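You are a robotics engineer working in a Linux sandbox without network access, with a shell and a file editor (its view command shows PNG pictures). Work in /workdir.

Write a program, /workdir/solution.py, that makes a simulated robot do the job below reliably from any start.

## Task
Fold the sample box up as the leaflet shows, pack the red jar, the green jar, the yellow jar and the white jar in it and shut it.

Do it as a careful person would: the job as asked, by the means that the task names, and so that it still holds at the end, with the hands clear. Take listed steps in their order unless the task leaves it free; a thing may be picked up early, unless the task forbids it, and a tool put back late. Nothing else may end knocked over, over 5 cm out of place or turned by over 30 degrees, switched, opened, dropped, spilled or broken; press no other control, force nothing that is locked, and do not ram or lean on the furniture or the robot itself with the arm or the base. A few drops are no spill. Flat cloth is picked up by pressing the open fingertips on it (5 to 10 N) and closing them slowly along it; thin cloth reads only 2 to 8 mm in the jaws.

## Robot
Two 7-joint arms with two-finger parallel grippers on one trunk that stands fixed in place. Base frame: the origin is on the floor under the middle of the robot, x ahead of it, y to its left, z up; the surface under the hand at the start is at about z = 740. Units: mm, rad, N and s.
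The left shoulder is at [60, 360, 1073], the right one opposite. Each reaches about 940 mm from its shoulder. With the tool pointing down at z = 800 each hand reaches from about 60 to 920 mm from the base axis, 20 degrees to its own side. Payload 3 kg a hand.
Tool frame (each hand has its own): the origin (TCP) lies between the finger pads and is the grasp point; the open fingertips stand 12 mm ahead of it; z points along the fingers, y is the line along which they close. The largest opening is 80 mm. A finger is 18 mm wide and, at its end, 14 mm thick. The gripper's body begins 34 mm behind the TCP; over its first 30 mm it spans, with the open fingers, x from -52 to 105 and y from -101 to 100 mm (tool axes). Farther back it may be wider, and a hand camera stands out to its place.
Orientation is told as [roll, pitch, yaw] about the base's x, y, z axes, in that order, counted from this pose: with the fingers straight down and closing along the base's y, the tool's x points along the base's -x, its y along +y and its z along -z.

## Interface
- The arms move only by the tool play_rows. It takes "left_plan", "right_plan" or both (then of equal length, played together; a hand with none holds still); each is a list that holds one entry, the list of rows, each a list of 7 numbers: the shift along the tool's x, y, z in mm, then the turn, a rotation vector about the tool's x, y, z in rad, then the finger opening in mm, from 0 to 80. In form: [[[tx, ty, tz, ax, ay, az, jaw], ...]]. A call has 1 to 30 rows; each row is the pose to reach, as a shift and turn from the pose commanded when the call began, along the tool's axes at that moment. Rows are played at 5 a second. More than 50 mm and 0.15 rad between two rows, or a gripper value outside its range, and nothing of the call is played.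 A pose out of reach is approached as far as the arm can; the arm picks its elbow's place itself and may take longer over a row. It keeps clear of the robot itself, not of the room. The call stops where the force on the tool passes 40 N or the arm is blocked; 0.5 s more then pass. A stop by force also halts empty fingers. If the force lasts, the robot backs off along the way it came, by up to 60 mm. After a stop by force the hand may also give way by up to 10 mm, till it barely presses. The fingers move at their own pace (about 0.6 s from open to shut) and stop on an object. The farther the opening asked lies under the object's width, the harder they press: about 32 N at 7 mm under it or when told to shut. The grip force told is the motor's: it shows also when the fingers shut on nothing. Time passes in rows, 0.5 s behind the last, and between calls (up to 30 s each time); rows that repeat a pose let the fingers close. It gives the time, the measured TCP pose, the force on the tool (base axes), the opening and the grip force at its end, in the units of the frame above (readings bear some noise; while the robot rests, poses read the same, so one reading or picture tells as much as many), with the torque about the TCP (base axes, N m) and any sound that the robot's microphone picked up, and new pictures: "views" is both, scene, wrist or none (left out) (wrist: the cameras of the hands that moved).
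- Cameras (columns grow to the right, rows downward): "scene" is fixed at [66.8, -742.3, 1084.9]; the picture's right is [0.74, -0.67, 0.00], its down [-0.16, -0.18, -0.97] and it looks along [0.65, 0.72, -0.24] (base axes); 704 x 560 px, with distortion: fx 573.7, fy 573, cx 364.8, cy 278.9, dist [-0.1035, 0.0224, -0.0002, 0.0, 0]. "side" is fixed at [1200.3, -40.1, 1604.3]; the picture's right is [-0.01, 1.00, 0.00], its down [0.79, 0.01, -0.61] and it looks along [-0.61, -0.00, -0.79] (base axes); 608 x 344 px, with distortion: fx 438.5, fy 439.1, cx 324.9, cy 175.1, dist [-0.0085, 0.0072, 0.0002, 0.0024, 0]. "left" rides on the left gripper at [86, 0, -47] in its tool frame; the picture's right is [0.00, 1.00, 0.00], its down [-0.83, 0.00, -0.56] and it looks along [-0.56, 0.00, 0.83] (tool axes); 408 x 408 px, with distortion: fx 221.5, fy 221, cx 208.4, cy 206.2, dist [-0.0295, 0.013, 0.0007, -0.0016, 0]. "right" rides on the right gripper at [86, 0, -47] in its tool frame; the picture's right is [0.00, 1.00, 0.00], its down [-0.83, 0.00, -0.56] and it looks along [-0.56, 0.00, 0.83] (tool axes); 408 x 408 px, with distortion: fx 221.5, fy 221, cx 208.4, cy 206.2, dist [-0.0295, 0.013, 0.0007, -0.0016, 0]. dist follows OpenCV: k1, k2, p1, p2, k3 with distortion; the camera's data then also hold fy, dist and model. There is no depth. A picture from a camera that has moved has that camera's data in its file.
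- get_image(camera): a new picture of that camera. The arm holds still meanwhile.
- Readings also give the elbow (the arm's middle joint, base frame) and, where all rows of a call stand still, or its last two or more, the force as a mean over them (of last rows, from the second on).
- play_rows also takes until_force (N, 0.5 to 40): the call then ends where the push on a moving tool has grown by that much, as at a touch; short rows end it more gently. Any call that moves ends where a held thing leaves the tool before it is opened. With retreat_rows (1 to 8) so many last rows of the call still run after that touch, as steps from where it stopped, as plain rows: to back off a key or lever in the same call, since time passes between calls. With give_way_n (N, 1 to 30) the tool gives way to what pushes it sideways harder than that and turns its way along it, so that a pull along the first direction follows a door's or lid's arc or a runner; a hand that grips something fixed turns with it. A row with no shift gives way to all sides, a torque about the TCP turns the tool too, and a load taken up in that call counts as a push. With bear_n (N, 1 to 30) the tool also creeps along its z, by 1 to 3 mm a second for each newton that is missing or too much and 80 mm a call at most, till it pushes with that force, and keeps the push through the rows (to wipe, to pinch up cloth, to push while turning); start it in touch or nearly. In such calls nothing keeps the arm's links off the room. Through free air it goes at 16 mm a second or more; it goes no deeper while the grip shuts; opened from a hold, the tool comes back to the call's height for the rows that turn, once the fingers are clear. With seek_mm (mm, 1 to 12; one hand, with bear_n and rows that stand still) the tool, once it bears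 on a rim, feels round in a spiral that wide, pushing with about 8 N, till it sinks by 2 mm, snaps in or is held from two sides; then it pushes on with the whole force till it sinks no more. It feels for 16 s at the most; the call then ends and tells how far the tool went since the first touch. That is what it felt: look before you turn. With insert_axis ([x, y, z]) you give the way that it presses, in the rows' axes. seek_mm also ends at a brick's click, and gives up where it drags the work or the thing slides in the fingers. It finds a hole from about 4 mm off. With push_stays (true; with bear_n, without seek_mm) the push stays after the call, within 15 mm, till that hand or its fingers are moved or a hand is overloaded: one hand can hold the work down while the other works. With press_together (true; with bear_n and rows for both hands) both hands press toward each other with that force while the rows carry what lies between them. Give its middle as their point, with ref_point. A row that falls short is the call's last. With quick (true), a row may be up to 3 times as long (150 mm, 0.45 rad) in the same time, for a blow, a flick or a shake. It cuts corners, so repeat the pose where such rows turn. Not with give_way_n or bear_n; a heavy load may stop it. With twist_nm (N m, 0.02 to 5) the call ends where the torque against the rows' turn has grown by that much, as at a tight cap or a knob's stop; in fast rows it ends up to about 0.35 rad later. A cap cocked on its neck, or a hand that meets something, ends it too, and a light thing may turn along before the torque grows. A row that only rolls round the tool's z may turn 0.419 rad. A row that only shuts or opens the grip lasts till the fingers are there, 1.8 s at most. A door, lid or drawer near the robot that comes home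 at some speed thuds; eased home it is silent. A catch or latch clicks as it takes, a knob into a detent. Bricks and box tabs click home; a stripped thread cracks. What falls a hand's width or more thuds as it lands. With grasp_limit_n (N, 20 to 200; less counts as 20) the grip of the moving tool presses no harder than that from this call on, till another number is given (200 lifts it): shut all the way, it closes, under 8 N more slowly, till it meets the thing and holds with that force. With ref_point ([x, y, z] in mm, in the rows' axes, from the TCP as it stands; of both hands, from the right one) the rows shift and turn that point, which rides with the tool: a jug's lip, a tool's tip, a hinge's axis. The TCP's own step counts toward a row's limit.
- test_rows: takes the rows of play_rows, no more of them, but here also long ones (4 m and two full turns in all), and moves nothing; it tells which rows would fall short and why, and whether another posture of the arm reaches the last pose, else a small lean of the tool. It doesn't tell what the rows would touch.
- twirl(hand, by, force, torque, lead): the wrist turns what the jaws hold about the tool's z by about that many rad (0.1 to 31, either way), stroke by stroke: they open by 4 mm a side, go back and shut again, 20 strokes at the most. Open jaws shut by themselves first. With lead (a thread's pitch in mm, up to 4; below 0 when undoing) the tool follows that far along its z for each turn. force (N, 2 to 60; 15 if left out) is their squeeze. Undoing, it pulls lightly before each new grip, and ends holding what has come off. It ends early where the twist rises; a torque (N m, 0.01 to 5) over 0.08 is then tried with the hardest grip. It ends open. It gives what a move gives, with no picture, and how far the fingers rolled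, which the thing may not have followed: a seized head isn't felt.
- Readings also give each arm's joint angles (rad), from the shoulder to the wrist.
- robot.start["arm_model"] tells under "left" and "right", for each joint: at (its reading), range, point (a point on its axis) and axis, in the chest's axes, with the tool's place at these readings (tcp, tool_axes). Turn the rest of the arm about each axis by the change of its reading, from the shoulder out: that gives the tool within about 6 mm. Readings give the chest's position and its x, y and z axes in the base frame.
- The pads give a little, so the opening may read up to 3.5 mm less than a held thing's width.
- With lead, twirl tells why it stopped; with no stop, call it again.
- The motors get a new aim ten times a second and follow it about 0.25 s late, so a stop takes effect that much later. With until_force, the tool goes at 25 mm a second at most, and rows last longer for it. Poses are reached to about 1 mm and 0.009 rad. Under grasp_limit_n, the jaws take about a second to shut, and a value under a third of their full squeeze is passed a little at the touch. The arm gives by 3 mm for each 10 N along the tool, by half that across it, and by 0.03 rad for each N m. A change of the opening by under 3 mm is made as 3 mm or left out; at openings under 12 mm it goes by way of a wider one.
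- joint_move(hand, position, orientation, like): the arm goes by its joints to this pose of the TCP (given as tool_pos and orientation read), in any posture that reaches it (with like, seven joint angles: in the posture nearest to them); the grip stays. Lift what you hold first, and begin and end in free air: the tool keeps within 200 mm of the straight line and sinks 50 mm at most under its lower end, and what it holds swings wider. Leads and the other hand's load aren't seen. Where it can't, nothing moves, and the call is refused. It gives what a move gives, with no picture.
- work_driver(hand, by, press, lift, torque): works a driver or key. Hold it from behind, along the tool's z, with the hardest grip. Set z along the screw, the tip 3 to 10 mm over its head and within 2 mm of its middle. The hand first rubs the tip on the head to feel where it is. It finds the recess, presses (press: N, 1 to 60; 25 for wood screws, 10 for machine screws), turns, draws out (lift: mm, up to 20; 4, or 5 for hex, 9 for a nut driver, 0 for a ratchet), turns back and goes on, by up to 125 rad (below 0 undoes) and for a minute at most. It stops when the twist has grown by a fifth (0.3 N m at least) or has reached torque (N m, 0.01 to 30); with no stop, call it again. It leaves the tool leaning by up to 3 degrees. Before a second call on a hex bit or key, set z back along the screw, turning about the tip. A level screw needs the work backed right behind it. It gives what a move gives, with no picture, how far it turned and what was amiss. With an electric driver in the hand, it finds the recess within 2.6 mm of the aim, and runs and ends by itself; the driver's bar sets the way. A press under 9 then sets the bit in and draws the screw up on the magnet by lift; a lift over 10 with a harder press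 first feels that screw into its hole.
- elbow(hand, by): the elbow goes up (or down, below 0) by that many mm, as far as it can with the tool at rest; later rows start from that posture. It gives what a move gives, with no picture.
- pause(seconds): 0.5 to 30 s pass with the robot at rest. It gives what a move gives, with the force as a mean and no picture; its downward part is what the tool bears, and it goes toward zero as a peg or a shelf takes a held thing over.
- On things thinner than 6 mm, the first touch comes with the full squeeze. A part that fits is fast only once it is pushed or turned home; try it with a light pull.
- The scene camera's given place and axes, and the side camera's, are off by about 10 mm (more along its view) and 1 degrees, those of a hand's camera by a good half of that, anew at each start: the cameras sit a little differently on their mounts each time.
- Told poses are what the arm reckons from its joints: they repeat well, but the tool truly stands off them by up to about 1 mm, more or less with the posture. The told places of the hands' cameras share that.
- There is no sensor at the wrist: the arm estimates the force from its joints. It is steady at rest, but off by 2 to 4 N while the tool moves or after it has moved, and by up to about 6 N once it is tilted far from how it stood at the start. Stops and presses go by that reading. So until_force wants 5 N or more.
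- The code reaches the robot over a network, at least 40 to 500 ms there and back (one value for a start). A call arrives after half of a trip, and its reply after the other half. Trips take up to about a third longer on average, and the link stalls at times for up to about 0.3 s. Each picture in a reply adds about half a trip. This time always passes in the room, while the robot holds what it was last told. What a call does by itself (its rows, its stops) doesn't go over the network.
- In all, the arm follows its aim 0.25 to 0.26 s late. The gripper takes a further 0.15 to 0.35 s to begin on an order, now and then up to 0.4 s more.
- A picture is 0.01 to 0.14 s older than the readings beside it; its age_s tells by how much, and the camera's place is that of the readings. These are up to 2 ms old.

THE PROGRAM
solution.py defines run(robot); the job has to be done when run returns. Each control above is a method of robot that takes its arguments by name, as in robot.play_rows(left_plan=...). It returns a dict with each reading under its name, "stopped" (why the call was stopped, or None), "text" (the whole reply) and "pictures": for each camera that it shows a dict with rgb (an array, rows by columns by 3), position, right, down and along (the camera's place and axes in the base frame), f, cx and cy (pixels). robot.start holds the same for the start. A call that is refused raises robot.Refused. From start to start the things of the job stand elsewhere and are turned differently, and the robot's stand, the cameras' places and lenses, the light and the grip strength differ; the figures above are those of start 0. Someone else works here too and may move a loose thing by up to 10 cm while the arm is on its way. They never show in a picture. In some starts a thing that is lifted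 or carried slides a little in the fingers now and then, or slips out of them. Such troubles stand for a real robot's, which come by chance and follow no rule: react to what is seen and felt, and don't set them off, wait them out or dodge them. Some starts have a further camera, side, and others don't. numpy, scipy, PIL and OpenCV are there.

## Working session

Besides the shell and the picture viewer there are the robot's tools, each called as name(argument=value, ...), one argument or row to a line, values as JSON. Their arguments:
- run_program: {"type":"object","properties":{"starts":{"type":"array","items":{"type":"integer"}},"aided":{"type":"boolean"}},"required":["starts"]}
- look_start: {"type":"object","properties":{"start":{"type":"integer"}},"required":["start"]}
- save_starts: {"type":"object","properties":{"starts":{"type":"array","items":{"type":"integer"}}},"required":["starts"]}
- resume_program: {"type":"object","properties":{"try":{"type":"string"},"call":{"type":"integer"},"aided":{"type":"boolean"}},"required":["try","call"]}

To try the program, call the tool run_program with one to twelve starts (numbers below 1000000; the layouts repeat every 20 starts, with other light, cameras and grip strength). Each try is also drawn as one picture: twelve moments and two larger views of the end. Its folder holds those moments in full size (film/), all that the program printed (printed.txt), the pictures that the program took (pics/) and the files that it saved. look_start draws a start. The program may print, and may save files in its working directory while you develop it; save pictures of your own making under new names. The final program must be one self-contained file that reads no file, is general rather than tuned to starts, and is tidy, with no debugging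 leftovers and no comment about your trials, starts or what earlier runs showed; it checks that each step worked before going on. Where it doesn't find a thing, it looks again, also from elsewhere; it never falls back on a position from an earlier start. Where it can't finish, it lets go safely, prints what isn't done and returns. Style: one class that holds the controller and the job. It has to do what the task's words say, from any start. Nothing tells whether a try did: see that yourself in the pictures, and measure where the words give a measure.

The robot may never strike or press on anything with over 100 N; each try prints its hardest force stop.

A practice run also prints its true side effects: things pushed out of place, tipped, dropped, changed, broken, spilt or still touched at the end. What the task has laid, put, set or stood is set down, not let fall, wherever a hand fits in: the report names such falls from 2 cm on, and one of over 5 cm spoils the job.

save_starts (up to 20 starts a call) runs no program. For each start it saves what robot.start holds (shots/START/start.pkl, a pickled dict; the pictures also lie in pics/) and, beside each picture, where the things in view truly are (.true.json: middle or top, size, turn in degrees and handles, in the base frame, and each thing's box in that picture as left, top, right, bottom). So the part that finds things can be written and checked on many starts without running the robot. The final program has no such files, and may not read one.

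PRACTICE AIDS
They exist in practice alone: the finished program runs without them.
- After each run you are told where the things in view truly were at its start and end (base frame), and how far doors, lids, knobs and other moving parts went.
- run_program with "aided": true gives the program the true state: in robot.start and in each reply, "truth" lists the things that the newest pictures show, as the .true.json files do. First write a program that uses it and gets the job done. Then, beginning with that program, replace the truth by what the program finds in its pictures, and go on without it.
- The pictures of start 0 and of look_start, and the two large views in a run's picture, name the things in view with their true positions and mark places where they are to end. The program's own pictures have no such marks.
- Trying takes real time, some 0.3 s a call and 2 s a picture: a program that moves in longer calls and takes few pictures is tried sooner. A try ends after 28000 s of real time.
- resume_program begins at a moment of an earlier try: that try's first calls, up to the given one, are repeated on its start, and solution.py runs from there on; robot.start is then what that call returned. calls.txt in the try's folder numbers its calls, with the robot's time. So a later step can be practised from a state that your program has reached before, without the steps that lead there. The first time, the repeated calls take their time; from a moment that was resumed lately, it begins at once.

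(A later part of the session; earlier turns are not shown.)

run_program(
  starts=[44,41,42,43,45,46],
  aided=true,
)

```text
start 44: the program ran to its end; ended at 1262 s after 571 calls; force stops 1, the hardest at 40 N; side effects: none; picture: runs/087_start44/film.png
truly, at the start (base frame, mm): sample box middle [493.0, -123.0, 741.0], turned -171.0 degrees; red jar middle [601.0, 144.0, 755.0], turned 68.0 degrees; sample box inside top [493.0, -124.0, 743.0], turned -171.0 degrees; green jar middle [733.0, 152.0, 755.0], turned -144.0 degrees; yellow jar middle [458.0, 145.0, 755.0], turned -33.0 degrees; white jar middle [527.0, 349.0, 755.0], turned -173.0 degrees; box leaflet middle [854.0, -175.0, 873.0], turned -107.0 degrees; sample box left back ear middle [620.0, -207.0, 741.0], turned to 0.0 degrees (shut 90.0, open 0.0); sample box left lid wing middle [625.0, -309.0, 741.0], turned to 0.0 degrees (shut 90.0, open 0.0); sample box left side middle [605.0, -105.0, 741.0], turned to -0.0 degrees (shut 90.0, open 0.0); sample box back wall middle [509.0, -225.0, 741.0], turned to -0.0 degrees (shut 90.0, open 0.0); sample box lid middle [524.0, -322.0, 741.0], turned to 0.0 degrees (shut 90.0, open 0.0); sample box left front ear middle [589.0, -4.0, 741.0], turned to -0.0 degrees (shut 90.0, open 0.0); sample box inner wall middle [468.0, 38.0, 741.0], turned to -0.0 degrees (shut 90.0, open 0.0); sample box lid flap middle [538.0, -414.0, 741.0], turned to 0.0 degrees (shut 90.0, open 0.0); sample box wall top middle [473.0, 9.0, 741.0], turned to -0.0 degrees (shut 90.0, open 0.0)
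truly, at the end (base frame, mm): sample box middle [520.0, -114.0, 741.0], turned -180.0 degrees; red jar middle [552.0, -141.0, 758.0], turned 58.0 degrees; sample box inside top [520.0, -116.0, 743.0], turned -180.0 degrees; green jar middle [488.0, -140.0, 758.0], turned -153.0 degrees; yellow jar middle [552.0, -92.0, 758.0], turned -43.0 degrees; white jar middle [488.0, -93.0, 758.0], turned 178.0 degrees; sample box wall top middle [519.0, -41.0, 794.0], turned to 92.2 degrees (shut 90.0, open 0.0); sample box lid flap middle [519.0, -49.0, 774.0], turned to 87.7 degrees (shut 90.0, open 0.0); sample box front wall middle [519.0, -37.0, 768.0], turned to 89.5 degrees (shut 90.0, open 0.0); sample box inner wall middle [519.0, -45.0, 768.0], turned to 87.0 degrees (shut 90.0, open 0.0); sample box right front ear middle [462.0, -41.0, 768.0], turned to 89.6 degrees (shut 90.0, open 0.0); sample box left front ear middle [577.0, -41.0, 768.0], turned to 89.6 degrees (shut 90.0, open 0.0); sample box lid middle [520.0, -122.0, 795.0], turned to 91.9 degrees (shut 90.0, open 0.0); sample box back wall middle [520.0, -192.0, 768.0], turned to 87.6 degrees (shut 90.0, open 0.0); sample box right back ear middle [463.0, -188.0, 768.0], turned to 89.5 degrees (shut 90.0, open 0.0); sample box left back ear middle [577.0, -188.0, 768.0], turned to 89.5 degrees (shut 90.0, open 0.0)
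truly, parts that move: sample box left back ear turns from 90 (shut) to 0 (open) degrees: 0 at the start, -0.3 to 146.6 on the way, 89.5 at the end; sample box left lid wing turns from 90 (shut) to 0 (open) degrees: 0 at the start, 0 to 154.1 on the way, 91.1 at the end; sample box left side turns from 90 (shut) to 0 (open) degrees: -0 at the start, -0 to 134.8 on the way, 89.5 at the end; sample box back wall turns from 90 (shut) to 0 (open) degrees: -0 at the start, -0.3 to 90.5 on the way, 87.6 at the end; sample box lid turns from 90 (shut) to 0 (open) degrees: 0 at the start, -0.2 to 91.9 on the way, 91.9 at the end; sample box left front ear turns from 90 (shut) to 0 (open) degrees: -0 at the start, -0.2 to 145.3 on the way, 89.6 at the end; sample box inner wall turns from 90 (shut) to 0 (open) degrees: -0 at the start, -1.4 to 108.3 on the way, 87 at the end; sample box lid flap turns from 90 (shut) to 0 (open) degrees: 0 at the start, -11.3 to 129.7 on the way, 87.7 at the end
raise the back wall: the flap's edge was not felt
raise the back wall: the flap's edge was not felt
raise the back wall: the flap's edge was not felt
The box is folded, packed and shut.

start 41: the program ran to its end; ended at 936 s after 486 calls; force stops 0; side effects: none; picture: runs/087_start41/film.png
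truly, at the start (base frame, mm): sample box middle [571.0, -194.0, 741.0], turned 170.0 degrees; red jar middle [571.0, 113.0, 755.0], turned -90.0 degrees; sample box inside top [571.0, -195.0, 743.0], turned 170.0 degrees; green jar middle [587.0, 230.0, 755.0], turned -165.0 degrees; yellow jar middle [456.0, 171.0, 755.0], turned 79.0 degrees; white jar middle [721.0, 157.0, 755.0], turned 53.0 degrees; sample box left side middle [683.0, -214.0, 741.0], turned to -0.0 degrees (shut 90.0, open 0.0); sample box left front ear middle [701.0, -113.0, 741.0], turned to -0.0 degrees (shut 90.0, open 0.0); sample box front wall middle [590.0, -92.0, 741.0], turned to -0.0 degrees (shut 90.0, open 0.0); sample box wall top middle [595.0, -63.0, 741.0], turned to -0.0 degrees (shut 90.0, open 0.0); sample box inner wall middle [601.0, -34.0, 741.0], turned to -0.0 degrees (shut 90.0, open 0.0); box leaflet middle [843.0, -326.0, 873.0], turned -90.0 degrees; sample box left back ear middle [664.0, -315.0, 741.0], turned to 0.0 degrees (shut 90.0, open 0.0); sample box back wall middle [553.0, -295.0, 741.0], turned to -0.0 degrees (shut 90.0, open 0.0); sample box right side middle [460.0, -173.0, 741.0], turned to -0.0 degrees (shut 90.0, open 0.0); sample box right front ear middle [479.0, -72.0, 741.0], turned to -0.0 degrees (shut 90.0, open 0.0)
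truly, at the end (base frame, mm): sample box middle [512.0, -123.0, 741.0], turned 180.0 degrees; red jar middle [543.0, -150.0, 758.0], turned -101.0 degrees; sample box inside top [512.0, -124.0, 743.0], turned 180.0 degrees; green jar middle [479.0, -148.0, 758.0], turned -175.0 degrees; yellow jar middle [544.0, -100.0, 758.0], turned 70.0 degrees; white jar middle [479.0, -101.0, 758.0], turned 43.0 degrees; sample box wall top middle [512.0, -49.0, 795.0], turned to 89.3 degrees (shut 90.0, open 0.0); sample box lid flap middle [512.0, -57.0, 777.0], turned to 88.8 degrees (shut 90.0, open 0.0); sample box front wall middle [512.0, -46.0, 768.0], turned to 89.5 degrees (shut 90.0, open 0.0); sample box inner wall middle [512.0, -53.0, 768.0], turned to 90.0 degrees (shut 90.0, open 0.0); sample box lid middle [511.0, -130.0, 797.0], turned to 90.7 degrees (shut 90.0, open 0.0); sample box left front ear middle [569.0, -49.0, 768.0], turned to 89.6 degrees (shut 90.0, open 0.0); sample box right front ear middle [454.0, -49.0, 768.0], turned to 89.6 degrees (shut 90.0, open 0.0); sample box back wall middle [511.0, -200.0, 768.0], turned to 87.5 degrees (shut 90.0, open 0.0); sample box left back ear middle [569.0, -196.0, 768.0], turned to 89.4 degrees (shut 90.0, open 0.0); sample box right back ear middle [454.0, -196.0, 768.0], turned to 89.4 degrees (shut 90.0, open 0.0)
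truly, parts that move: sample box left side turns from 90 (shut) to 0 (open) degrees: -0 at the start, -0 to 132.9 on the way, 89.1 at the end; sample box left front ear turns from 90 (shut) to 0 (open) degrees: -0 at the start, -0 to 143.7 on the way, 89.6 at the end; sample box front wall turns from 90 (shut) to 0 (open) degrees: -0 at the start, -0.8 to 91 on the way, 89.5 at the end; sample box wall top turns from 90 (shut) to 0 (open) degrees: -0 at the start, -0.3 to 96.1 on the way, 89.3 at the end; sample box inner wall turns from 90 (shut) to 0 (open) degrees: -0 at the start, -1.1 to 109.2 on the way, 90 at the end; sample box left back ear turns from 90 (shut) to 0 (open) degrees: 0 at the start, 0 to 147.9 on the way, 89.4 at the end; sample box back wall turns from 90 (shut) to 0 (open) degrees: -0 at the start, -0.4 to 90.5 on the way, 87.5 at the end; sample box right side turns from 90 (shut) to 0 (open) degrees: -0 at the start, -0 to 133.7 on the way, 89.1 at the end
The box is folded, packed and shut.

start 42: the program ran to its end; ended at 1020 s after 530 calls; force stops 3, the hardest at 40 N; side effects: none; picture: runs/087_start42/film.png
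truly, at the start (base frame, mm): sample box middle [470.0, -57.0, 741.0], turned 180.0 degrees; red jar middle [502.0, 349.0, 755.0], turned -162.0 degrees; sample box inside top [470.0, -58.0, 743.0], turned 180.0 degrees; green jar middle [417.0, 248.0, 755.0], turned 177.0 degrees; yellow jar middle [497.0, 210.0, 755.0], turned -104.0 degrees; white jar middle [342.0, 332.0, 755.0], turned 156.0 degrees; sample box left side middle [583.0, -58.0, 741.0], turned to -0.0 degrees (shut 90.0, open 0.0); sample box back wall middle [469.0, -160.0, 741.0], turned to -0.0 degrees (shut 90.0, open 0.0); sample box front wall middle [471.0, 47.0, 741.0], turned to -0.0 degrees (shut 90.0, open 0.0); sample box left back ear middle [582.0, -160.0, 741.0], turned to 0.0 degrees (shut 90.0, open 0.0); sample box left front ear middle [584.0, 45.0, 741.0], turned to -0.0 degrees (shut 90.0, open 0.0); sample box wall top middle [471.0, 76.0, 741.0], turned to -0.0 degrees (shut 90.0, open 0.0); sample box right side middle [357.0, -56.0, 741.0], turned to -0.0 degrees (shut 90.0, open 0.0); sample box inner wall middle [471.0, 106.0, 741.0], turned to -0.0 degrees (shut 90.0, open 0.0); sample box right back ear middle [356.0, -159.0, 741.0], turned to 0.0 degrees (shut 90.0, open 0.0); sample box right front ear middle [358.0, 47.0, 741.0], turned to -0.0 degrees (shut 90.0, open 0.0)
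truly, at the end (base frame, mm): sample box middle [405.0, -51.0, 741.0], turned 180.0 degrees; red jar middle [502.0, 349.0, 755.0], turned -162.0 degrees; sample box inside top [405.0, -53.0, 743.0], turned 180.0 degrees; green jar middle [417.0, 248.0, 755.0], turned 177.0 degrees; yellow jar middle [497.0, 210.0, 755.0], turned -104.0 degrees; white jar middle [342.0, 332.0, 755.0], turned 156.0 degrees; sample box lid flap middle [403.0, -319.0, 845.0], turned to 6.3 degrees (shut 90.0, open 0.0); sample box left lid wing middle [485.0, -232.0, 818.0], turned to 92.2 degrees (shut 90.0, open 0.0); sample box lid middle [404.0, -238.0, 799.0], turned to 2.5 degrees (shut 90.0, open 0.0); sample box wall top middle [406.0, 22.0, 795.0], turned to 90.1 degrees (shut 90.0, open 0.0); sample box right lid wing middle [301.0, -240.0, 800.0], turned to 0.3 degrees (shut 90.0, open 0.0); sample box front wall middle [406.0, 26.0, 768.0], turned to 89.5 degrees (shut 90.0, open 0.0); sample box inner wall middle [406.0, 19.0, 768.0], turned to 89.1 degrees (shut 90.0, open 0.0); sample box left front ear middle [463.0, 22.0, 768.0], turned to 89.6 degrees (shut 90.0, open 0.0); sample box right front ear middle [348.0, 23.0, 768.0], turned to 89.6 degrees (shut 90.0, open 0.0); sample box back wall middle [404.0, -152.0, 753.0], turned to 25.9 degrees (shut 90.0, open 0.0)
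truly, parts that move: sample box left side turns from 90 (shut) to 0 (open) degrees: -0 at the start, -0 to 132.7 on the way, 89.3 at the end; sample box back wall turns from 90 (shut) to 0 (open) degrees: -0 at the start, -0.8 to 31.5 on the way, 25.9 at the end; sample box front wall turns from 90 (shut) to 0 (open) degrees: -0 at the start, -0.1 to 91.1 on the way, 89.5 at the end; sample box left back ear turns from 90 (shut) to 0 (open) degrees: 0 at the start, 0 to 145.6 on the way, 84.7 at the end; sample box left front ear turns from 90 (shut) to 0 (open) degrees: -0 at the start, -0.7 to 146.6 on the way, 89.6 at the end; sample box wall top turns from 90 (shut) to 0 (open) degrees: -0 at the start, -0.4 to 96.3 on the way, 90.1 at the end; sample box right side turns from 90 (shut) to 0 (open) degrees: -0 at the start, -0 to 132.9 on the way, 89.3 at the end; sample box inner wall turns from 90 (shut) to 0 (open) degrees: -0 at the start, -1.5 to 108.1 on the way, 89.1 at the end
raise the back wall: row 1 steps farther than a row can; nothing moved
while letting go: row 1 steps farther than a row can; nothing moved
fold the wings and the flap in: row 1 steps farther than a row can; nothing moved
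fold the wings and the flap in: row 1 steps farther than a row can; nothing moved
fold the wings and the flap in: row 1 steps farther than a row can; nothing moved
fold the wings and the flap in: row 1 steps farther than a row can; nothing moved
fold the wings and the flap in: row 1 steps farther than a row can; nothing moved
Not done: fold the wings and the flap in; set the box on its floor; pack the red jar; pack the green jar; pack the yellow jar; pack the white jar; shut the lid

start 43: the program ran to its end; ended at 1084 s after 592 calls; force stops 1, the hardest at 40 N; side effects: none; picture: runs/087_start43/film.png
truly, at the start (base frame, mm): sample box middle [497.0, -64.0, 741.0], turned 164.0 degrees; red jar middle [572.0, 203.0, 755.0], turned -39.0 degrees; sample box inside top [496.0, -65.0, 743.0], turned 164.0 degrees; green jar middle [516.0, 294.0, 755.0], turned -117.0 degrees; yellow jar middle [471.0, 183.0, 755.0], turned -175.0 degrees; white jar middle [586.0, 378.0, 755.0], turned 42.0 degrees; sample box left side middle [605.0, -96.0, 741.0], turned to -0.0 degrees (shut 90.0, open 0.0); sample box left back ear middle [576.0, -194.0, 741.0], turned to 0.0 degrees (shut 90.0, open 0.0); sample box back wall middle [468.0, -163.0, 741.0], turned to -0.0 degrees (shut 90.0, open 0.0); sample box left front ear middle [634.0, 3.0, 741.0], turned to -0.0 degrees (shut 90.0, open 0.0); sample box front wall middle [526.0, 35.0, 741.0], turned to -0.0 degrees (shut 90.0, open 0.0); box leaflet middle [814.0, -120.0, 873.0], turned -100.0 degrees; sample box wall top middle [534.0, 64.0, 741.0], turned to -0.0 degrees (shut 90.0, open 0.0); sample box left lid wing middle [537.0, -289.0, 741.0], turned to 0.0 degrees (shut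 90.0, open 0.0); sample box right side middle [388.0, -32.0, 741.0], turned to -0.0 degrees (shut 90.0, open 0.0); sample box lid middle [440.0, -257.0, 741.0], turned to 0.0 degrees (shut 90.0, open 0.0)
truly, at the end (base frame, mm): sample box middle [520.0, -80.0, 741.0], turned -179.0 degrees; red jar middle [553.0, -107.0, 758.0], turned -49.0 degrees; sample box inside top [520.0, -82.0, 743.0], turned -179.0 degrees; green jar middle [489.0, -109.0, 758.0], turned -125.0 degrees; yellow jar middle [552.0, -58.0, 758.0], turned 176.0 degrees; white jar middle [487.0, -60.0, 758.0], turned 34.0 degrees; sample box wall top middle [519.0, -7.0, 795.0], turned to 88.7 degrees (shut 90.0, open 0.0); sample box lid flap middle [519.0, -15.0, 773.0], turned to 87.6 degrees (shut 90.0, open 0.0); sample box front wall middle [519.0, -4.0, 768.0], turned to 89.5 degrees (shut 90.0, open 0.0); sample box inner wall middle [519.0, -11.0, 769.0], turned to 90.5 degrees (shut 90.0, open 0.0); sample box left front ear middle [576.0, -6.0, 768.0], turned to 89.6 degrees (shut 90.0, open 0.0); sample box right front ear middle [461.0, -8.0, 768.0], turned to 89.6 degrees (shut 90.0, open 0.0); sample box lid middle [520.0, -88.0, 795.0], turned to 92.1 degrees (shut 90.0, open 0.0); sample box back wall middle [521.0, -158.0, 768.0], turned to 87.6 degrees (shut 90.0, open 0.0); sample box right back ear middle [463.0, -155.0, 768.0], turned to 89.5 degrees (shut 90.0, open 0.0); sample box left back ear middle [578.0, -153.0, 768.0], turned to 89.5 degrees (shut 90.0, open 0.0)
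truly, parts that move: sample box left side turns from 90 (shut) to 0 (open) degrees: -0 at the start, -0 to 134.3 on the way, 89.1 at the end; sample box left back ear turns from 90 (shut) to 0 (open) degrees: 0 at the start, 0 to 147.1 on the way, 89.5 at the end; sample box back wall turns from 90 (shut) to 0 (open) degrees: -0 at the start, -0.3 to 90.5 on the way, 87.6 at the end; sample box left front ear turns from 90 (shut) to 0 (open) degrees: -0 at the start, -0 to 146.1 on the way, 89.6 at the end; sample box front wall turns from 90 (shut) to 0 (open) degrees: -0 at the start, -0.6 to 91 on the way, 89.5 at the end; sample box wall top turns from 90 (shut) to 0 (open) degrees: -0 at the start, -0.4 to 96.6 on the way, 88.7 at the end; sample box left lid wing turns from 90 (shut) to 0 (open) degrees: 0 at the start, 0 to 153.1 on the way, 90.1 at the end; sample box right side turns from 90 (shut) to 0 (open) degrees: -0 at the start, -0 to 132.7 on the way, 89.1 at the end
stand the near side up: a hand ran into something
raise the back wall: the flap's edge was not felt
raise the back wall: the flap's edge was not felt
The box is folded, packed and shut.

start 45: the program ran to its end; ended at 814 s after 391 calls; force stops 0; side effects: none; picture: runs/087_start45/film.png
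truly, at the start (base frame, mm): sample box middle [590.0, -44.0, 741.0], turned 177.0 degrees; red jar middle [525.0, 190.0, 755.0], turned 154.0 degrees; sample box inside top [590.0, -45.0, 743.0], turned 177.0 degrees; green jar middle [535.0, 294.0, 755.0], turned 66.0 degrees; yellow jar middle [401.0, 87.0, 755.0], turned 113.0 degrees; white jar middle [439.0, 187.0, 755.0], turned 74.0 degrees; sample box back wall middle [585.0, -147.0, 741.0], turned to -0.0 degrees (shut 90.0, open 0.0); sample box right back ear middle [472.0, -140.0, 741.0], turned to 0.0 degrees (shut 90.0, open 0.0); sample box lid middle [580.0, -245.0, 741.0], turned to 0.0 degrees (shut 90.0, open 0.0); sample box inner wall middle [598.0, 119.0, 741.0], turned to -0.0 degrees (shut 90.0, open 0.0); sample box right lid wing middle [478.0, -243.0, 741.0], turned to 0.0 degrees (shut 90.0, open 0.0); sample box right side middle [477.0, -38.0, 741.0], turned to -0.0 degrees (shut 90.0, open 0.0); sample box left back ear middle [698.0, -152.0, 741.0], turned to 0.0 degrees (shut 90.0, open 0.0); sample box wall top middle [597.0, 89.0, 741.0], turned to -0.0 degrees (shut 90.0, open 0.0); sample box left lid wing middle [682.0, -253.0, 741.0], turned to 0.0 degrees (shut 90.0, open 0.0); box leaflet middle [825.0, -220.0, 873.0], turned -97.0 degrees
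truly, at the end (base frame, mm): sample box middle [476.0, -143.0, 742.0], turned -179.0 degrees; red jar middle [525.0, 190.0, 755.0], turned 154.0 degrees; sample box inside top [476.0, -145.0, 743.0], turned -179.0 degrees; green jar middle [535.0, 294.0, 755.0], turned 66.0 degrees; yellow jar middle [401.0, 87.0, 755.0], turned 113.0 degrees; white jar middle [439.0, 187.0, 755.0], turned 74.0 degrees; sample box wall top middle [475.0, -70.0, 794.0], turned to 91.3 degrees (shut 90.0, open 0.0); sample box front wall middle [475.0, -66.0, 768.0], turned to 89.5 degrees (shut 90.0, open 0.0); sample box inner wall middle [475.0, -74.0, 768.0], turned to 88.0 degrees (shut 90.0, open 0.0); sample box left front ear middle [533.0, -69.0, 768.0], turned to 89.6 degrees (shut 90.0, open 0.0); sample box lid flap middle [479.0, -435.0, 753.0], turned to 30.4 degrees (shut 90.0, open 0.0); sample box right front ear middle [418.0, -70.0, 768.0], turned to 89.6 degrees (shut 90.0, open 0.0); sample box lid middle [478.0, -345.0, 741.0], turned to 0.1 degrees (shut 90.0, open 0.0); sample box right lid wing middle [376.0, -349.0, 742.0], turned to 0.2 degrees (shut 90.0, open 0.0); sample box left lid wing middle [580.0, -347.0, 742.0], turned to 0.3 degrees (shut 90.0, open 0.0); sample box left side middle [563.0, -143.0, 768.0], turned to 89.4 degrees (shut 90.0, open 0.0)
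truly, parts that move: sample box back wall turns from 90 (shut) to 0 (open) degrees: -0 at the start, -0.4 to 0.2 on the way, -0 at the end; sample box right back ear turns from 90 (shut) to 0 (open) degrees: 0 at the start, -0.2 to 148.5 on the way, 86.6 at the end; sample box lid turns from 90 (shut) to 0 (open) degrees: 0 at the start, -0.2 to 0.6 on the way, 0.1 at the end; sample box inner wall turns from 90 (shut) to 0 (open) degrees: -0 at the start, -1.1 to 109.6 on the way, 88 at the end; sample box right lid wing turns from 90 (shut) to 0 (open) degrees: 0 at the start, 0 to 0.2 on the way, 0.2 at the end; sample box right side turns from 90 (shut) to 0 (open) degrees: -0 at the start, -0 to 134.3 on the way, 89.4 at the end; sample box left back ear turns from 90 (shut) to 0 (open) degrees: 0 at the start, -1.6 to 146.1 on the way, 85 at the end; sample box wall top turns from 90 (shut) to 0 (open) degrees: -0 at the start, -0.4 to 96.3 on the way, 91.3 at the end
raise the back wall: the flap's edge was not felt
raise the back wall: the flap's edge was not felt
raise the back wall: the flap's edge was not felt
raise the back wall: the flap's edge was not felt
raise the back wall: the flap's edge was not felt
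Not done: raise the back wall; fold the wings and the flap in; set the box on its floor; pack the red jar; pack the green jar; pack the yellow jar; pack the white jar; shut the lid

start 46: the program ran to its end; ended at 678 s after 356 calls; force stops 0; side effects: none; picture: runs/087_start46/film.png
truly, at the start (base frame, mm): sample box middle [577.0, -138.0, 741.0], turned -151.0 degrees; red jar middle [685.0, 312.0, 755.0], turned 26.0 degrees; sample box inside top [577.0, -140.0, 743.0], turned -151.0 degrees; green jar middle [659.0, 214.0, 755.0], turned -39.0 degrees; yellow jar middle [526.0, 193.0, 755.0], turned -99.0 degrees; white jar middle [666.0, 142.0, 755.0], turned 10.0 degrees; sample box right side middle [478.0, -194.0, 741.0], turned to -0.0 degrees (shut 90.0, open 0.0); sample box right back ear middle [528.0, -283.0, 741.0], turned to 0.0 degrees (shut 90.0, open 0.0); sample box right front ear middle [428.0, -105.0, 741.0], turned to -0.0 degrees (shut 90.0, open 0.0); sample box back wall middle [627.0, -228.0, 741.0], turned to -0.0 degrees (shut 90.0, open 0.0); sample box front wall middle [526.0, -48.0, 741.0], turned to -0.0 degrees (shut 90.0, open 0.0); sample box wall top middle [511.0, -22.0, 741.0], turned to -0.0 degrees (shut 90.0, open 0.0); sample box right lid wing middle [588.0, -367.0, 741.0], turned to 0.0 degrees (shut 90.0, open 0.0); sample box inner wall middle [497.0, 3.0, 741.0], turned to -0.0 degrees (shut 90.0, open 0.0); sample box left side middle [675.0, -83.0, 741.0], turned to -0.0 degrees (shut 90.0, open 0.0); sample box lid middle [675.0, -314.0, 741.0], turned to 0.0 degrees (shut 90.0, open 0.0)
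truly, at the end (base frame, mm): sample box middle [523.0, -110.0, 742.0], turned -179.0 degrees; red jar middle [685.0, 312.0, 755.0], turned 26.0 degrees; sample box inside top [523.0, -111.0, 743.0], turned -179.0 degrees; green jar middle [659.0, 214.0, 755.0], turned -39.0 degrees; yellow jar middle [526.0, 193.0, 755.0], turned -99.0 degrees; white jar middle [666.0, 142.0, 755.0], turned 10.0 degrees; sample box wall top middle [522.0, -36.0, 795.0], turned to 88.4 degrees (shut 90.0, open 0.0); sample box front wall middle [522.0, -33.0, 768.0], turned to 89.5 degrees (shut 90.0, open 0.0); sample box inner wall middle [522.0, -40.0, 769.0], turned to 90.8 degrees (shut 90.0, open 0.0); sample box right front ear middle [464.0, -37.0, 768.0], turned to 89.6 degrees (shut 90.0, open 0.0); sample box left front ear middle [579.0, -36.0, 768.0], turned to 89.6 degrees (shut 90.0, open 0.0); sample box lid flap middle [526.0, -403.0, 749.0], turned to 21.2 degrees (shut 90.0, open 0.0); sample box lid middle [525.0, -311.0, 741.0], turned to 0.1 degrees (shut 90.0, open 0.0); sample box left lid wing middle [627.0, -313.0, 742.0], turned to 0.3 degrees (shut 90.0, open 0.0); sample box right lid wing middle [423.0, -315.0, 742.0], turned to 0.5 degrees (shut 90.0, open 0.0); sample box right side middle [436.0, -111.0, 768.0], turned to 89.2 degrees (shut 90.0, open 0.0)
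truly, parts that move: sample box right side turns from 90 (shut) to 0 (open) degrees: -0 at the start, -0 to 133 on the way, 89.2 at the end; sample box right back ear turns from 90 (shut) to 0 (open) degrees: 0 at the start, 0 to 149.7 on the way, 87.2 at the end; sample box right front ear turns from 90 (shut) to 0 (open) degrees: -0 at the start, -0 to 147.4 on the way, 89.6 at the end; sample box back wall turns from 90 (shut) to 0 (open) degrees: -0 at the start, -0.4 to 0.5 on the way, -0 at the end; sample box front wall turns from 90 (shut) to 0 (open) degrees: -0 at the start, -0.8 to 91 on the way, 89.5 at the end; sample box wall top turns from 90 (shut) to 0 (open) degrees: -0 at the start, -0.3 to 96.7 on the way, 88.4 at the end; sample box right lid wing turns from 90 (shut) to 0 (open) degrees: 0 at the start, 0 to 0.5 on the way, 0.5 at the end; sample box inner wall turns from 90 (shut) to 0 (open) degrees: -0 at the start, -0.9 to 109.4 on the way, 90.8 at the end
raise the back wall: the flap's edge was not felt
raise the back wall: the flap's edge was not felt
raise the back wall: the flap's edge was not felt
raise the back wall: the flap's edge was not felt
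raise the back wall: the flap's edge was not felt
Not done: raise the back wall; fold the wings and the flap in; set the box on its floor; pack the red jar; pack the green jar; pack the yellow jar; pack the white jar; shut the lid
```

```bash
cd /workdir && for s in 41 42 43 44 45 46; do echo "## $s"; awk '/raise the back wall/{p=1} /pack the red/{p=0} p' runs/087_start$s/log.txt | cut -c1-190; done
```

```text
## 41
[263 466s] == raise the back wall 
[263 466s]   drag (510,-125,180)
[273 483s] look q0.97 (510,-124,180) err(-1.0,-1.3)y0.1
[292 518s] look q0.91 (511,-123,180) err(-1.6,-1.7)y0.1 fla=20/20
[313 564s] look q0.98 (511,-122,180) err(-0.9,-2.0)y0.3 bac=32/32 lid=6/6 fla=18/19
[313 564s] == fold the wings and the flap in 
[372 696s] look q0.99 (512,-124,180) err(-0.3,-1.0)y-0.0 bac=29/28 lid=3/4 fw=89/90 nw=92/92 fla=73/74
## 42
[337 628s] == raise the back wall 
[337 628s]   drag (406,-68,180)
[348 649s] look q0.95 (406,-68,179) err(-1.1,0.2)y-0.6
[368 690s] look q0.93 (406,-67,179) err(-1.4,0.4)y-0.7 fla=20/20
[381 723s]   TEXT play<raise_back_wall<a ['right hand : row 26 (row 26: the arm would meet the other arm; short by 3.0 mm and 0.017 rad)']
[382 730s]   TEXT play<raise_back_wall<a ['right hand : row 1 (row 1: the arm would meet the other arm; short by 13.0 mm and 0.035 rad)']
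[383 730s]   TEXT play<raise_back_wall<a ['right hand : row 1 (row 1: the arm would meet the other arm; short by 22.0 mm and 0.052 rad)']
[384 731s]   TEXT play<raise_back_wall<a ['right hand : row 1 (row 1: the arm would meet the other arm; short by 31.0 mm and 0.07 rad)']
[385 732s]   TEXT play<raise_back_wall<a ['right hand : row 1 (row 1: the arm would meet the other arm; short by 40.0 mm and 0.105 rad)']
[386 733s]   TEXT play<raise_back_wall<a ['right hand : row 1 (row 1: the arm would meet the other arm; short by 49.0 mm and 0.122 rad)']
[387 734s]   TROUBLE row 1 steps farther than a row can; nothing moved
[389 736s]   TEXT play<let_go<let_go ['right hand : row 1 (row 1: the arm would meet the other arm; short by 7.0 mm and 0.0 rad)']
[390 738s]   TEXT play<let_go<let_go ['right hand : row 1 (row 1: the arm would meet the other arm; short by 16.0 mm and 0.017 rad)']
[391 738s]   TEXT play<let_go<let_go ['right hand : row 1 (row 1: the arm would meet the other arm; short by 25.0 mm and 0.017 rad)']
[392 739s]   TEXT play<let_go<let_go ['right hand : row 1 (row 1: the arm would meet the other arm; short by 34.0 mm and 0.017 rad)']
[393 740s]   TEXT play<let_go<let_go ['right hand : row 1 (row 1: the arm would meet the other arm; short by 43.0 mm and 0.017 rad)']
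[407 764s] look q0.86 (413,81,178) err(0.2,0.4)y0.0 bac=33/31 lid=-1/5 fla=18/6
[407 764s] == fold the wings and the flap in 
[407 764s]   drag (406,-55,180)
[418 788s] look q0.86 (406,-56,180) err(-0.9,-0.0)y-0.4 bac=34/32 lid=-1/5 fla=18/6
[443 849s]   TEXT play<crease<fold_edges ['right hand : row 6 (row 6: joint 4 at its end (1 is at the shoulder); short by 21.0 mm and 0.0 rad)']
[444 852s]   TROUBLE row 1 steps farther than a row can; nothing moved
[452 864s] look q0.97 (408,-54,179) err(-0.3,-10.7)y-0.4 tilt30 bac=30/30 lid=2/2 fw=92/92 nw=11/0 fla=11/6
[452 864s]   ROCKED 30
[452 864s] == fold the wings and the flap in 1
[452 864s]   drag (406,-55,180)
[463 891s] look q1.00 (405,-57,180) err(-0.2,0.0)y-0.5 bac=33/31 lid=1/4 nw=11/0
[470 905s]   TEXT play<bend<crease ['right hand : row 4 (row 4: joint 4 at its end (1 is at the shoulder); short by 16.0 mm and 0.017 rad)']
[471 908s]   TROUBLE row 1 steps farther than a row can; nothing moved
[479 922s] look q0.99 (405,-57,179) err(-0.4,-0.1)y-1.0 bac=28/28 lid=3/3 fw=91/92 nw=8/0 fla=7/6
[479 922s] == fold the wings and the flap in 2
[486 937s]   TEXT play<crease<fold_edges ['right hand : row 4 (row 4: joint 4 at its end (1 is at the shoulder); short by 11.0 mm and 0.017 rad)']
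[487 939s]   TEXT play<crease<fold_edges ['right hand : row 1 (row 1: joint 4 at its end (1 is at the shoulder); short by 46.0 mm and 0.07 rad)']
[488 940s]   TROUBLE row 1 steps farther than a row can; nothing moved
[496 953s] look q0.98 (406,-55,179) err(-0.6,-0.1)y-1.0 bac=26/26 lid=2/2 fw=91/92 nw=10/0 fla=7/6
[496 953s] == fold the wings and the flap in 3
[503 968s]   TEXT play<crease<fold_edges ['right hand : row 4 (row 4: joint 4 at its end (1 is at the shoulder); short by 10.0 mm and 0.017 rad)']
[504 971s]   TEXT play<crease<fold_edges ['right hand : row 1 (row 1: joint 4 at its end (1 is at the shoulder); short by 45.0 mm and 0.087 rad)']
[505 972s]   TROUBLE row 1 steps farther than a row can; nothing moved
[513 986s] look q0.98 (405,-53,179) err(-0.4,-0.0)y-1.1 bac=26/26 lid=3/2 fw=91/92 nw=9/0 fla=7/6
[513 986s] == fold the wings and the flap in 4
[520 1001s]   TEXT play<crease<fold_edges ['right hand : row 4 (row 4: joint 4 at its end (1 is at the shoulder); short by 9.0 mm and 0.017 rad)']
[521 1004s]   TEXT play<crease<fold_edges ['right hand : row 1 (row 1: joint 4 at its end (1 is at the shoulder); short by 43.0 mm and 0.07 rad)']
[522 1005s]   TROUBLE row 1 steps farther than a row can; nothing moved
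[530 1019s] look q0.98 (406,-51,179) err(-0.6,0.4)y-1.2 bac=26/26 lid=3/2 fw=91/92 nw=10/0 fla=7/6
[530 1019s] end
## 43
[321 528s] == raise the back wall 
[321 528s]   drag (450,-86,180)
[331 545s] look q0.89 (451,-85,181) err(-0.1,-1.2)y0.6
[351 584s] look q0.88 (452,-85,181) err(0.1,-1.2)y-0.3 fla=19/19
[361 602s]   TROUBLE the flap's edge was not felt
[367 610s] look q0.88 (452,-83,181) err(-0.2,-0.6)y-0.2 fla=21/20
[367 610s] == raise the back wall 1
[377 629s]   TROUBLE the flap's edge was not felt
[384 638s] look q0.88 (452,-82,181) err(-0.1,-1.2)y-0.3 fla=20/20
[384 638s] == raise the back wall 2
[406 689s] look q0.97 (453,-82,181) err(-0.5,-1.3)y-0.0 bac=30/32 lid=6/5 fla=17/18
[406 689s] == fold the wings and the flap in 
[465 823s] look q0.98 (453,-83,181) err(-0.3,-1.2)y-0.0 bac=26/28 lid=4/2 fw=89/90 nw=88/92 fla=65/73
## 44
[278 568s] == raise the back wall 
[278 568s]   drag (474,-130,180)
[288 588s] look q0.91 (475,-130,180) err(-1.0,-0.4)y0.1
[307 630s] look q0.96 (475,-130,180) err(-0.2,0.5)y0.0 fla=18/19
[317 653s]   TROUBLE the flap's edge was not felt
[323 662s] look q0.95 (475,-127,180) err(-0.5,0.1)y0.3 fla=20/20
[323 662s] == raise the back wall 1
[334 687s]   TROUBLE the flap's edge was not felt
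[340 696s] look q0.94 (476,-124,180) err(-0.5,0.3)y0.3 fla=19/20
[340 696s] == raise the back wall 2
[351 721s]   TROUBLE the flap's edge was not felt
[357 730s] look q0.94 (476,-122,180) err(0.0,-0.2)y0.4 fla=19/20
[357 730s] == raise the back wall 3
[381 786s] look q0.97 (477,-121,180) err(-0.8,-0.8)y0.5 bac=33/35 lid=5/3 fla=18/20
[381 786s] == fold the wings and the flap in 
[441 942s] look q0.97 (478,-122,180) err(-1.4,-12.5)y0.4 tilt32 bac=30/32 lid=4/1 fw=90/91 nw=92/94 fla=72/76
[441 942s]   ROCKED 32
[441 942s] == set the box on its floor 
[441 942s]   drag (520,-117,180)
[453 973s] look q0.95 (520,-116,180) err(-0.1,-0.8)y0.2 bac=32/32 lid=1/2
## 45
[263 554s] == raise the back wall 
[263 554s]   drag (474,-151,180)
[273 574s] look q0.74 (473,-149,180) err(-0.5,-1.6)y-0.3
[292 615s] look q0.74 (474,-152,180) err(-0.1,1.4)y-0.2 fla=17/20
[301 636s]   TROUBLE the flap's edge was not felt
[307 645s] look q0.79 (474,-148,180) err(-0.0,-1.8)y-0.2 fla=6/21
[307 645s] == raise the back wall 1
[327 689s] look q0.78 (475,-149,180) err(0.4,-1.3)y-0.2 fla=21/30
[336 709s]   TROUBLE the flap's edge was not felt
[343 719s] look q0.74 (474,-147,180) err(-0.5,-2.5)y-0.2 fla=20/30
[343 719s] == raise the back wall 2
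[352 741s]   TROUBLE the flap's edge was not felt
[359 751s] look q0.79 (475,-146,180) err(-0.1,-1.3)y0.1 fla=22/30
[359 751s] == raise the back wall 3
[368 772s]   TROUBLE the flap's edge was not felt
[375 782s] look q0.75 (476,-143,180) err(0.3,-1.5)y0.0 fla=21/30
[375 782s] == raise the back wall 4
[384 802s]   TROUBLE the flap's edge was not felt
[391 812s] look q0.78 (476,-142,180) err(0.0,-1.1)y-0.8 fla=21/30
[391 812s] end
## 46
[247 476s] == raise the back wall 
[247 476s]   drag (520,-117,180)
[257 494s] look q0.97 (521,-116,180) err(0.3,-1.3)y0.4
[276 532s] look q0.95 (521,-117,180) err(-0.1,-0.4)y0.5 fla=23/20
[286 553s]   TROUBLE the flap's edge was not felt
[292 561s] look q0.96 (522,-115,181) err(0.2,-1.1)y0.5 fla=23/21
[292 561s] == raise the back wall 1
[302 581s]   TROUBLE the flap's edge was not felt
[308 590s] look q0.96 (522,-114,181) err(0.1,-0.8)y0.5 fla=23/21
[308 590s] == raise the back wall 2
[317 609s]   TROUBLE the flap's edge was not felt
[323 617s] look q0.97 (522,-113,181) err(-0.5,-0.3)y0.6 fla=23/21
[323 617s] == raise the back wall 3
[333 638s]   TROUBLE the flap's edge was not felt
[339 646s] look q0.96 (522,-111,181) err(-0.3,-0.9)y-0.2 fla=24/21
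[339 646s] == raise the back wall 4
[349 667s]   TROUBLE the flap's edge was not felt
[356 677s] look q0.96 (523,-109,181) err(0.2,-0.9)y-0.2 fla=24/21
[356 677s] end
```

```bash
cd /workdir && for s in 41 43 45 46; do echo "## $s"; grep scoop_flap runs/087_start$s/trace.txt | head -9 | cut -c1-150 | sed 's/play_rows play<//; s/stopped in row/ST/'; done
```

```text
## 41
299 531.0 scoop_flap<raise_back_wall L(0.5,-70.0,70.7)F(6,-0,25)w70q0.6 R(0.6,287.5,51.4)F(-1,-1,2)w80q0.1  
300 532.3 scoop_flap<raise_back_wall L(0.4,-70.0,70.7)F(7,-1,26)w70q0.6 R(0.0,287.2,31.6)F(-0,-1,-1)w80q0.1  
301 535.1 touch<scoop_flap L(0.3,-70.0,70.8)F(6,-1,25)w70q0.6 R(0.7,278.9,31.9)F(-1,0,0)w80q0.1 ST 11 (right hand): the for
302 536.7 touch<scoop_flap L(0.2,-70.1,70.7)F(6,-1,25)w70q0.6 R(0.7,278.0,31.8)F(-1,1,2)w80q0.1 ST 5 (right hand): the forc
303 540.1 scoop_flap<raise_back_wall L(-0.2,-71.4,70.7)F(6,-2,24)w70q0.6 R(0.4,239.5,151.6)F(1,0,0)w80q0.1  
304 543.7 scoop_flap<raise_back_wall L(-0.6,-72.2,70.8)F(6,-3,25)w70q0.6 R(0.7,260.9,112.3)F(-1,-2,3)w3q0.1  
## 43
358 595.4 scoop_flap<raise_back_wall L(0.1,-70.5,70.5)F(7,-0,25)w70q0.8 R(-0.1,287.2,50.2)F(1,-1,1)w80q0.0  
359 596.8 scoop_flap<raise_back_wall L(0.0,-70.5,70.5)F(7,-0,25)w70q0.8 R(-0.2,286.6,31.0)F(2,0,3)w80q0.1  
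360 599.8 touch<scoop_flap L(-0.1,-70.6,70.5)F(6,-0,25)w70q0.8 R(0.2,278.2,31.0)F(2,-0,1)w80q0.1 ST 12 (right hand): the fo
361 601.8 touch<scoop_flap L(-0.1,-70.6,70.5)F(6,0,24)w70q0.8 R(0.6,270.4,30.5)F(2,2,2)w80q0.1  
374 622.5 scoop_flap<raise_back_wall L(-0.3,-71.0,70.8)F(4,-0,25)w70q0.8 R(-0.4,286.6,50.8)F(1,-1,1)w80q0.0  
375 623.8 scoop_flap<raise_back_wall L(-0.4,-71.0,70.8)F(5,-1,26)w70q0.8 R(-0.4,286.2,31.3)F(2,-1,2)w80q0.1  
376 626.8 touch<scoop_flap L(-0.5,-71.0,70.8)F(4,-1,25)w70q0.8 R(-0.3,277.0,31.7)F(1,1,2)w80q0.1 ST 12 (right hand): the fo
377 628.8 touch<scoop_flap L(-0.5,-71.0,70.8)F(4,-1,25)w70q0.8 R(-0.5,269.6,31.4)F(1,1,-0)w80q0.1  
391 650.2 scoop_flap<raise_back_wall L(-0.5,-70.7,70.7)F(5,-1,26)w70q0.8 R(0.7,287.1,51.4)F(1,-0,1)w80q0.0  
## 45
299 630.2 scoop_flap<raise_back_wall L(0.4,-70.4,70.5)F(3,-0,26)w70q0.7 R(-0.9,288.4,51.1)F(1,-0,-1)w80q0.0  
300 631.9 scoop_flap<raise_back_wall L(0.3,-70.3,70.5)F(2,0,25)w70q0.7 R(-0.4,288.7,31.4)F(1,1,-0)w80q0.0  
301 635.7 touch<scoop_flap L(0.2,-70.3,70.5)F(2,-0,25)w70q0.7 R(-1.5,273.3,31.6)F(0,5,0)w80q0.1  
334 703.6 scoop_flap<raise_back_wall L(-0.3,-70.1,70.6)F(6,-2,26)w70q0.7 R(-0.5,286.2,50.8)F(-0,-0,-1)w80q-0.2  
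335 705.3 scoop_flap<raise_back_wall L(-0.4,-70.1,70.6)F(5,-2,25)w70q0.7 R(-1.0,286.4,30.9)F(0,1,-2)w80q-0.2  
336 709.1 touch<scoop_flap L(-0.5,-70.0,70.6)F(5,-1,24)w70q0.7 R(-0.9,268.8,31.1)F(0,1,-2)w80q-0.2  
350 735.1 scoop_flap<raise_back_wall L(-0.0,-71.1,70.3)F(6,-2,27)w69q0.7 R(0.6,286.9,50.0)F(-1,-1,0)w80q-0.2  
351 736.7 scoop_flap<raise_back_wall L(-0.1,-71.1,70.3)F(5,-2,24)w69q0.7 R(0.4,287.1,30.5)F(-1,0,0)w80q-0.2  
352 740.6 touch<scoop_flap L(-0.2,-71.2,70.3)F(4,-1,23)w70q0.7 R(0.3,270.1,31.0)F(0,2,-2)w80q-0.1  
## 46
283 546.0 scoop_flap<raise_back_wall L(-0.9,-70.3,70.8)F(6,-3,24)w70q0.7 R(0.0,286.4,51.2)F(-3,-0,-1)w80q-0.1  
284 547.5 scoop_flap<raise_back_wall L(-1.0,-70.1,70.8)F(4,-5,24)w70q0.7 R(0.3,285.7,31.7)F(-2,-0,-1)w80q-0.0  
285 551.3 touch<scoop_flap L(-1.1,-70.2,70.8)F(5,-4,25)w70q0.7 R(-0.6,273.2,31.8)F(-2,3,-0)w80q-0.0 ST 15 (right hand): the
286 552.8 touch<scoop_flap L(-1.2,-70.3,70.8)F(4,-4,24)w70q0.7 R(-0.6,272.1,32.8)F(-2,8,2)w80q-0.0  
299 574.3 scoop_flap<raise_back_wall L(-0.4,-69.8,70.7)F(7,-5,25)w70q0.7 R(-0.0,285.5,51.7)F(-3,2,0)w80q-0.0  
300 575.8 scoop_flap<raise_back_wall L(-0.4,-69.8,70.7)F(6,-5,24)w70q0.7 R(-0.1,285.6,31.7)F(-3,1,0)w80q-0.0  
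301 578.7 touch<scoop_flap L(-0.5,-69.8,70.7)F(5,-3,24)w70q0.7 R(-0.1,277.2,31.4)F(-2,1,-0)w80q0.0 ST 11 (right hand): the 
302 581.0 touch<scoop_flap L(-0.6,-69.9,70.7)F(5,-3,26)w70q0.7 R(-0.6,268.5,31.8)F(-2,0,-1)w80q0.0  
315 603.5 scoop_flap<raise_back_wall L(0.3,-70.2,70.8)F(4,-5,25)w70q0.7 R(0.9,285.2,50.8)F(-1,1,0)w80q-0.0  
```

```bash
cd /workdir && dev/G 087 45 | cut -c1-600; grep -n "passed its limit" runs/087_start*/trace.txt | cut -c1-210; python3 dev/lifts.py 087; ls runs/087_start45/pics | grep -c png; grep -n "get_image" runs/087_start45/trace.txt | sed -n '/^29[0-9]/p' | cut -c1-80; ls runs/087_start45/pics | tail -50 | grep png | tr '\n' ' '
```

```text
087_start41 lift near side 37(7,5)@54 q0.3/0.3; roll front wall over ears 6(8,8)@242 q-0.1/0.5; raise back wall 19(5,8)@306 q0.6/0.5; fold wings and flap in 24(6,5)@336 q0.4/0.1; shut lid 43(5,5)@457 q0.4/0.1
087_start42 lift near side 38(7,5)@51 q0.5/0.1; roll front wall over ears 7(8,8)@315 q0.3/0.1; raise back wall 6(5,8)@382 q0.9/0.3; fold wings and flap in 30(8,8)@440 q0.4/-0.1; fold wings and flap in 1 7(5,5)@474 q0.8/0.9; fold wings and flap in 2 7(5,5)@491 q0.7/0.9; fold wings and flap in 3 12(5,5)@508 q0.8/0.9; fold wings and flap in 4 7(5,5)@521 q0.2/1.4
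087_start43 roll front wall over ears 9(8,8)@299 q0.1/0.6; raise back wall 25(8,8)@346 q0.3/0.0; raise back wall 2 22(5,8)@398 q0.8/0.6; fold wings and flap in 7(6,5)@460 q0.8/1.1
087_start44 lift near side 34(6,5)@72 q0.4/0.3; roll front wall over ears 8(8,8)@256 q-0.0/0.2; raise back wall 25(8,8)@302 q0.3/-0.1; raise back wall 3 27(5,8)@373 q0.7/0.4; fold wings and flap in 21(6,5)@421 q0.5/-0.1
087_start45 lift near side 33(6,5)@45 q0.4/0.4; roll front wall over ears 10(8,8)@242 q0.1/0.5; raise back wall 27(8,8)@287 q0.4/-0.0; raise back wall 1 17(8,8)@322 q0.4/-0.2
087_start46 lift near side 38(6,5)@58 q0.4/0.5; roll front wall over ears 7(8,8)@220 q0.1/0.3; raise back wall 25(8,8)@271 q0.3/-0.1
runs/087_start42/trace.txt:19:19 25.7 play_rows play<slide<slide<make_room L(-1.5,-157.0,16.6)F(-2,2,1)w10q0.2 R(-2.4,152.2,15.7)F(-0,2,0)w0q-0.1 stopped in row 3 (left hand): the force on the tool passed its l
runs/087_start42/trace.txt:154:154 258.9 play_rows play<slide<slide<make_room L(-18.2,-157.4,16.6)F(-1,1,1)w0q0.5 R(-17.6,151.8,15.7)F(1,-1,1)w10q0.0 stopped in row 6 (right hand): the force on the tool passed 
runs/087_start42/trace.txt:166:166 275.7 play_rows play<slide<slide<make_room L(-4.8,-157.7,16.4)F(-1,1,1)w7q0.4 R(-6.1,151.5,15.8)F(-0,-0,-1)w0q0.1 stopped in row 3 (left hand): the force on the tool passed it
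runs/087_start43/trace.txt:188:188 274.9 play_rows play<rise<perch<look L(133.2,-3.2,93.3)F(1,0,1)w0q0.4 R(-1.0,162.2,18.1)F(3,1,2)w80q0.6 stopped in row 2 (right hand): the force on the tool passed its limit a
runs/087_start44/trace.txt:20:20 29.5 play_rows play<slide<slide<make_room L(-6.7,-156.9,16.7)F(-1,-1,3)w0q0.3 R(-0.8,152.3,16.3)F(-0,-1,2)w0q0.1 stopped in row 3 (left hand): the force on the tool passed its l
fold the wings and the flap in 4 touched 0 ok: low/touch/press z, Fpress, Ftop min [15.4 15.5 15.4  7.1 10.2] med [16.  16.  15.5  9.1 10.2] max [16.1 16.1 15.7  9.1 11.4]
    FAIL 087_start42 (15.0, '', 14.8, 15.6) 12 13
lift the far side 6 touched 0 ok: low/touch/press z, Fpress, Ftop min [14.3 14.  14.1  7.   8.2] med [15.  14.2 14.8  9.1  9.8] max [15.4 14.9 14.8 11.4 12.1]
lift the near side 6 touched 0 ok: low/touch/press z, Fpress, Ftop min [14.7 14.9 14.   5.1  6.7] med [15.3 15.2 14.6  8.3  8.7] max [15.5 15.6 14.9  9.5 12.1]
raise the back wall 7 touched 0 ok: low/touch/press z, Fpress, Ftop min [13.  12.8 13.   9.  13.3] med [13.4 13.  13.1 12.5 15.2] max [13.7 13.2 13.2 16.  17.1]
    FAIL 087_start43 (13.2, '', 13.3, 12.8) 10 14
    FAIL 087_start44 (13.5, '', 13.4, 13.1) 11 13
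    FAIL 087_start45 (13.6, '', 13.4, 13.2) 12 13
    FAIL 087_start45 (12.6, '', 13.1, 13.1) 10 1
    FAIL 087_start46 (13.0, '', 13.0, 12.9) 12 12
roll the front wall over the ears 6 touched 0 ok: low/touch/press z, Fpress, Ftop min [12.5 12.7 12.4  2.   1. ] med [12.8 12.8 12.6  3.7  3.6] max [13.  13.7 13.2  6.1  7.1]
80
291:291 None get_image photos<perch<look<look<raise_back_wall   
292:292 None get_image photos<perch<look<look<raise_back_wall   
294:294 None get_image photos<check_unmoved<hold<raise_back_wall<a   
307_right.png 310_left.png 317_left.png 318_right.png 320_left.png 337_left.png 338_right.png 340_left.png 353_left.png 354_right.png 356_left.png 374_left.png 375_right.png 378_left.png 391_left.png 392_right.png 394_left.png 408_left.png 409_right.png 411_left.png 425_left.png 426_right.png 428_left.png 442_left.png 443_right.png 
```

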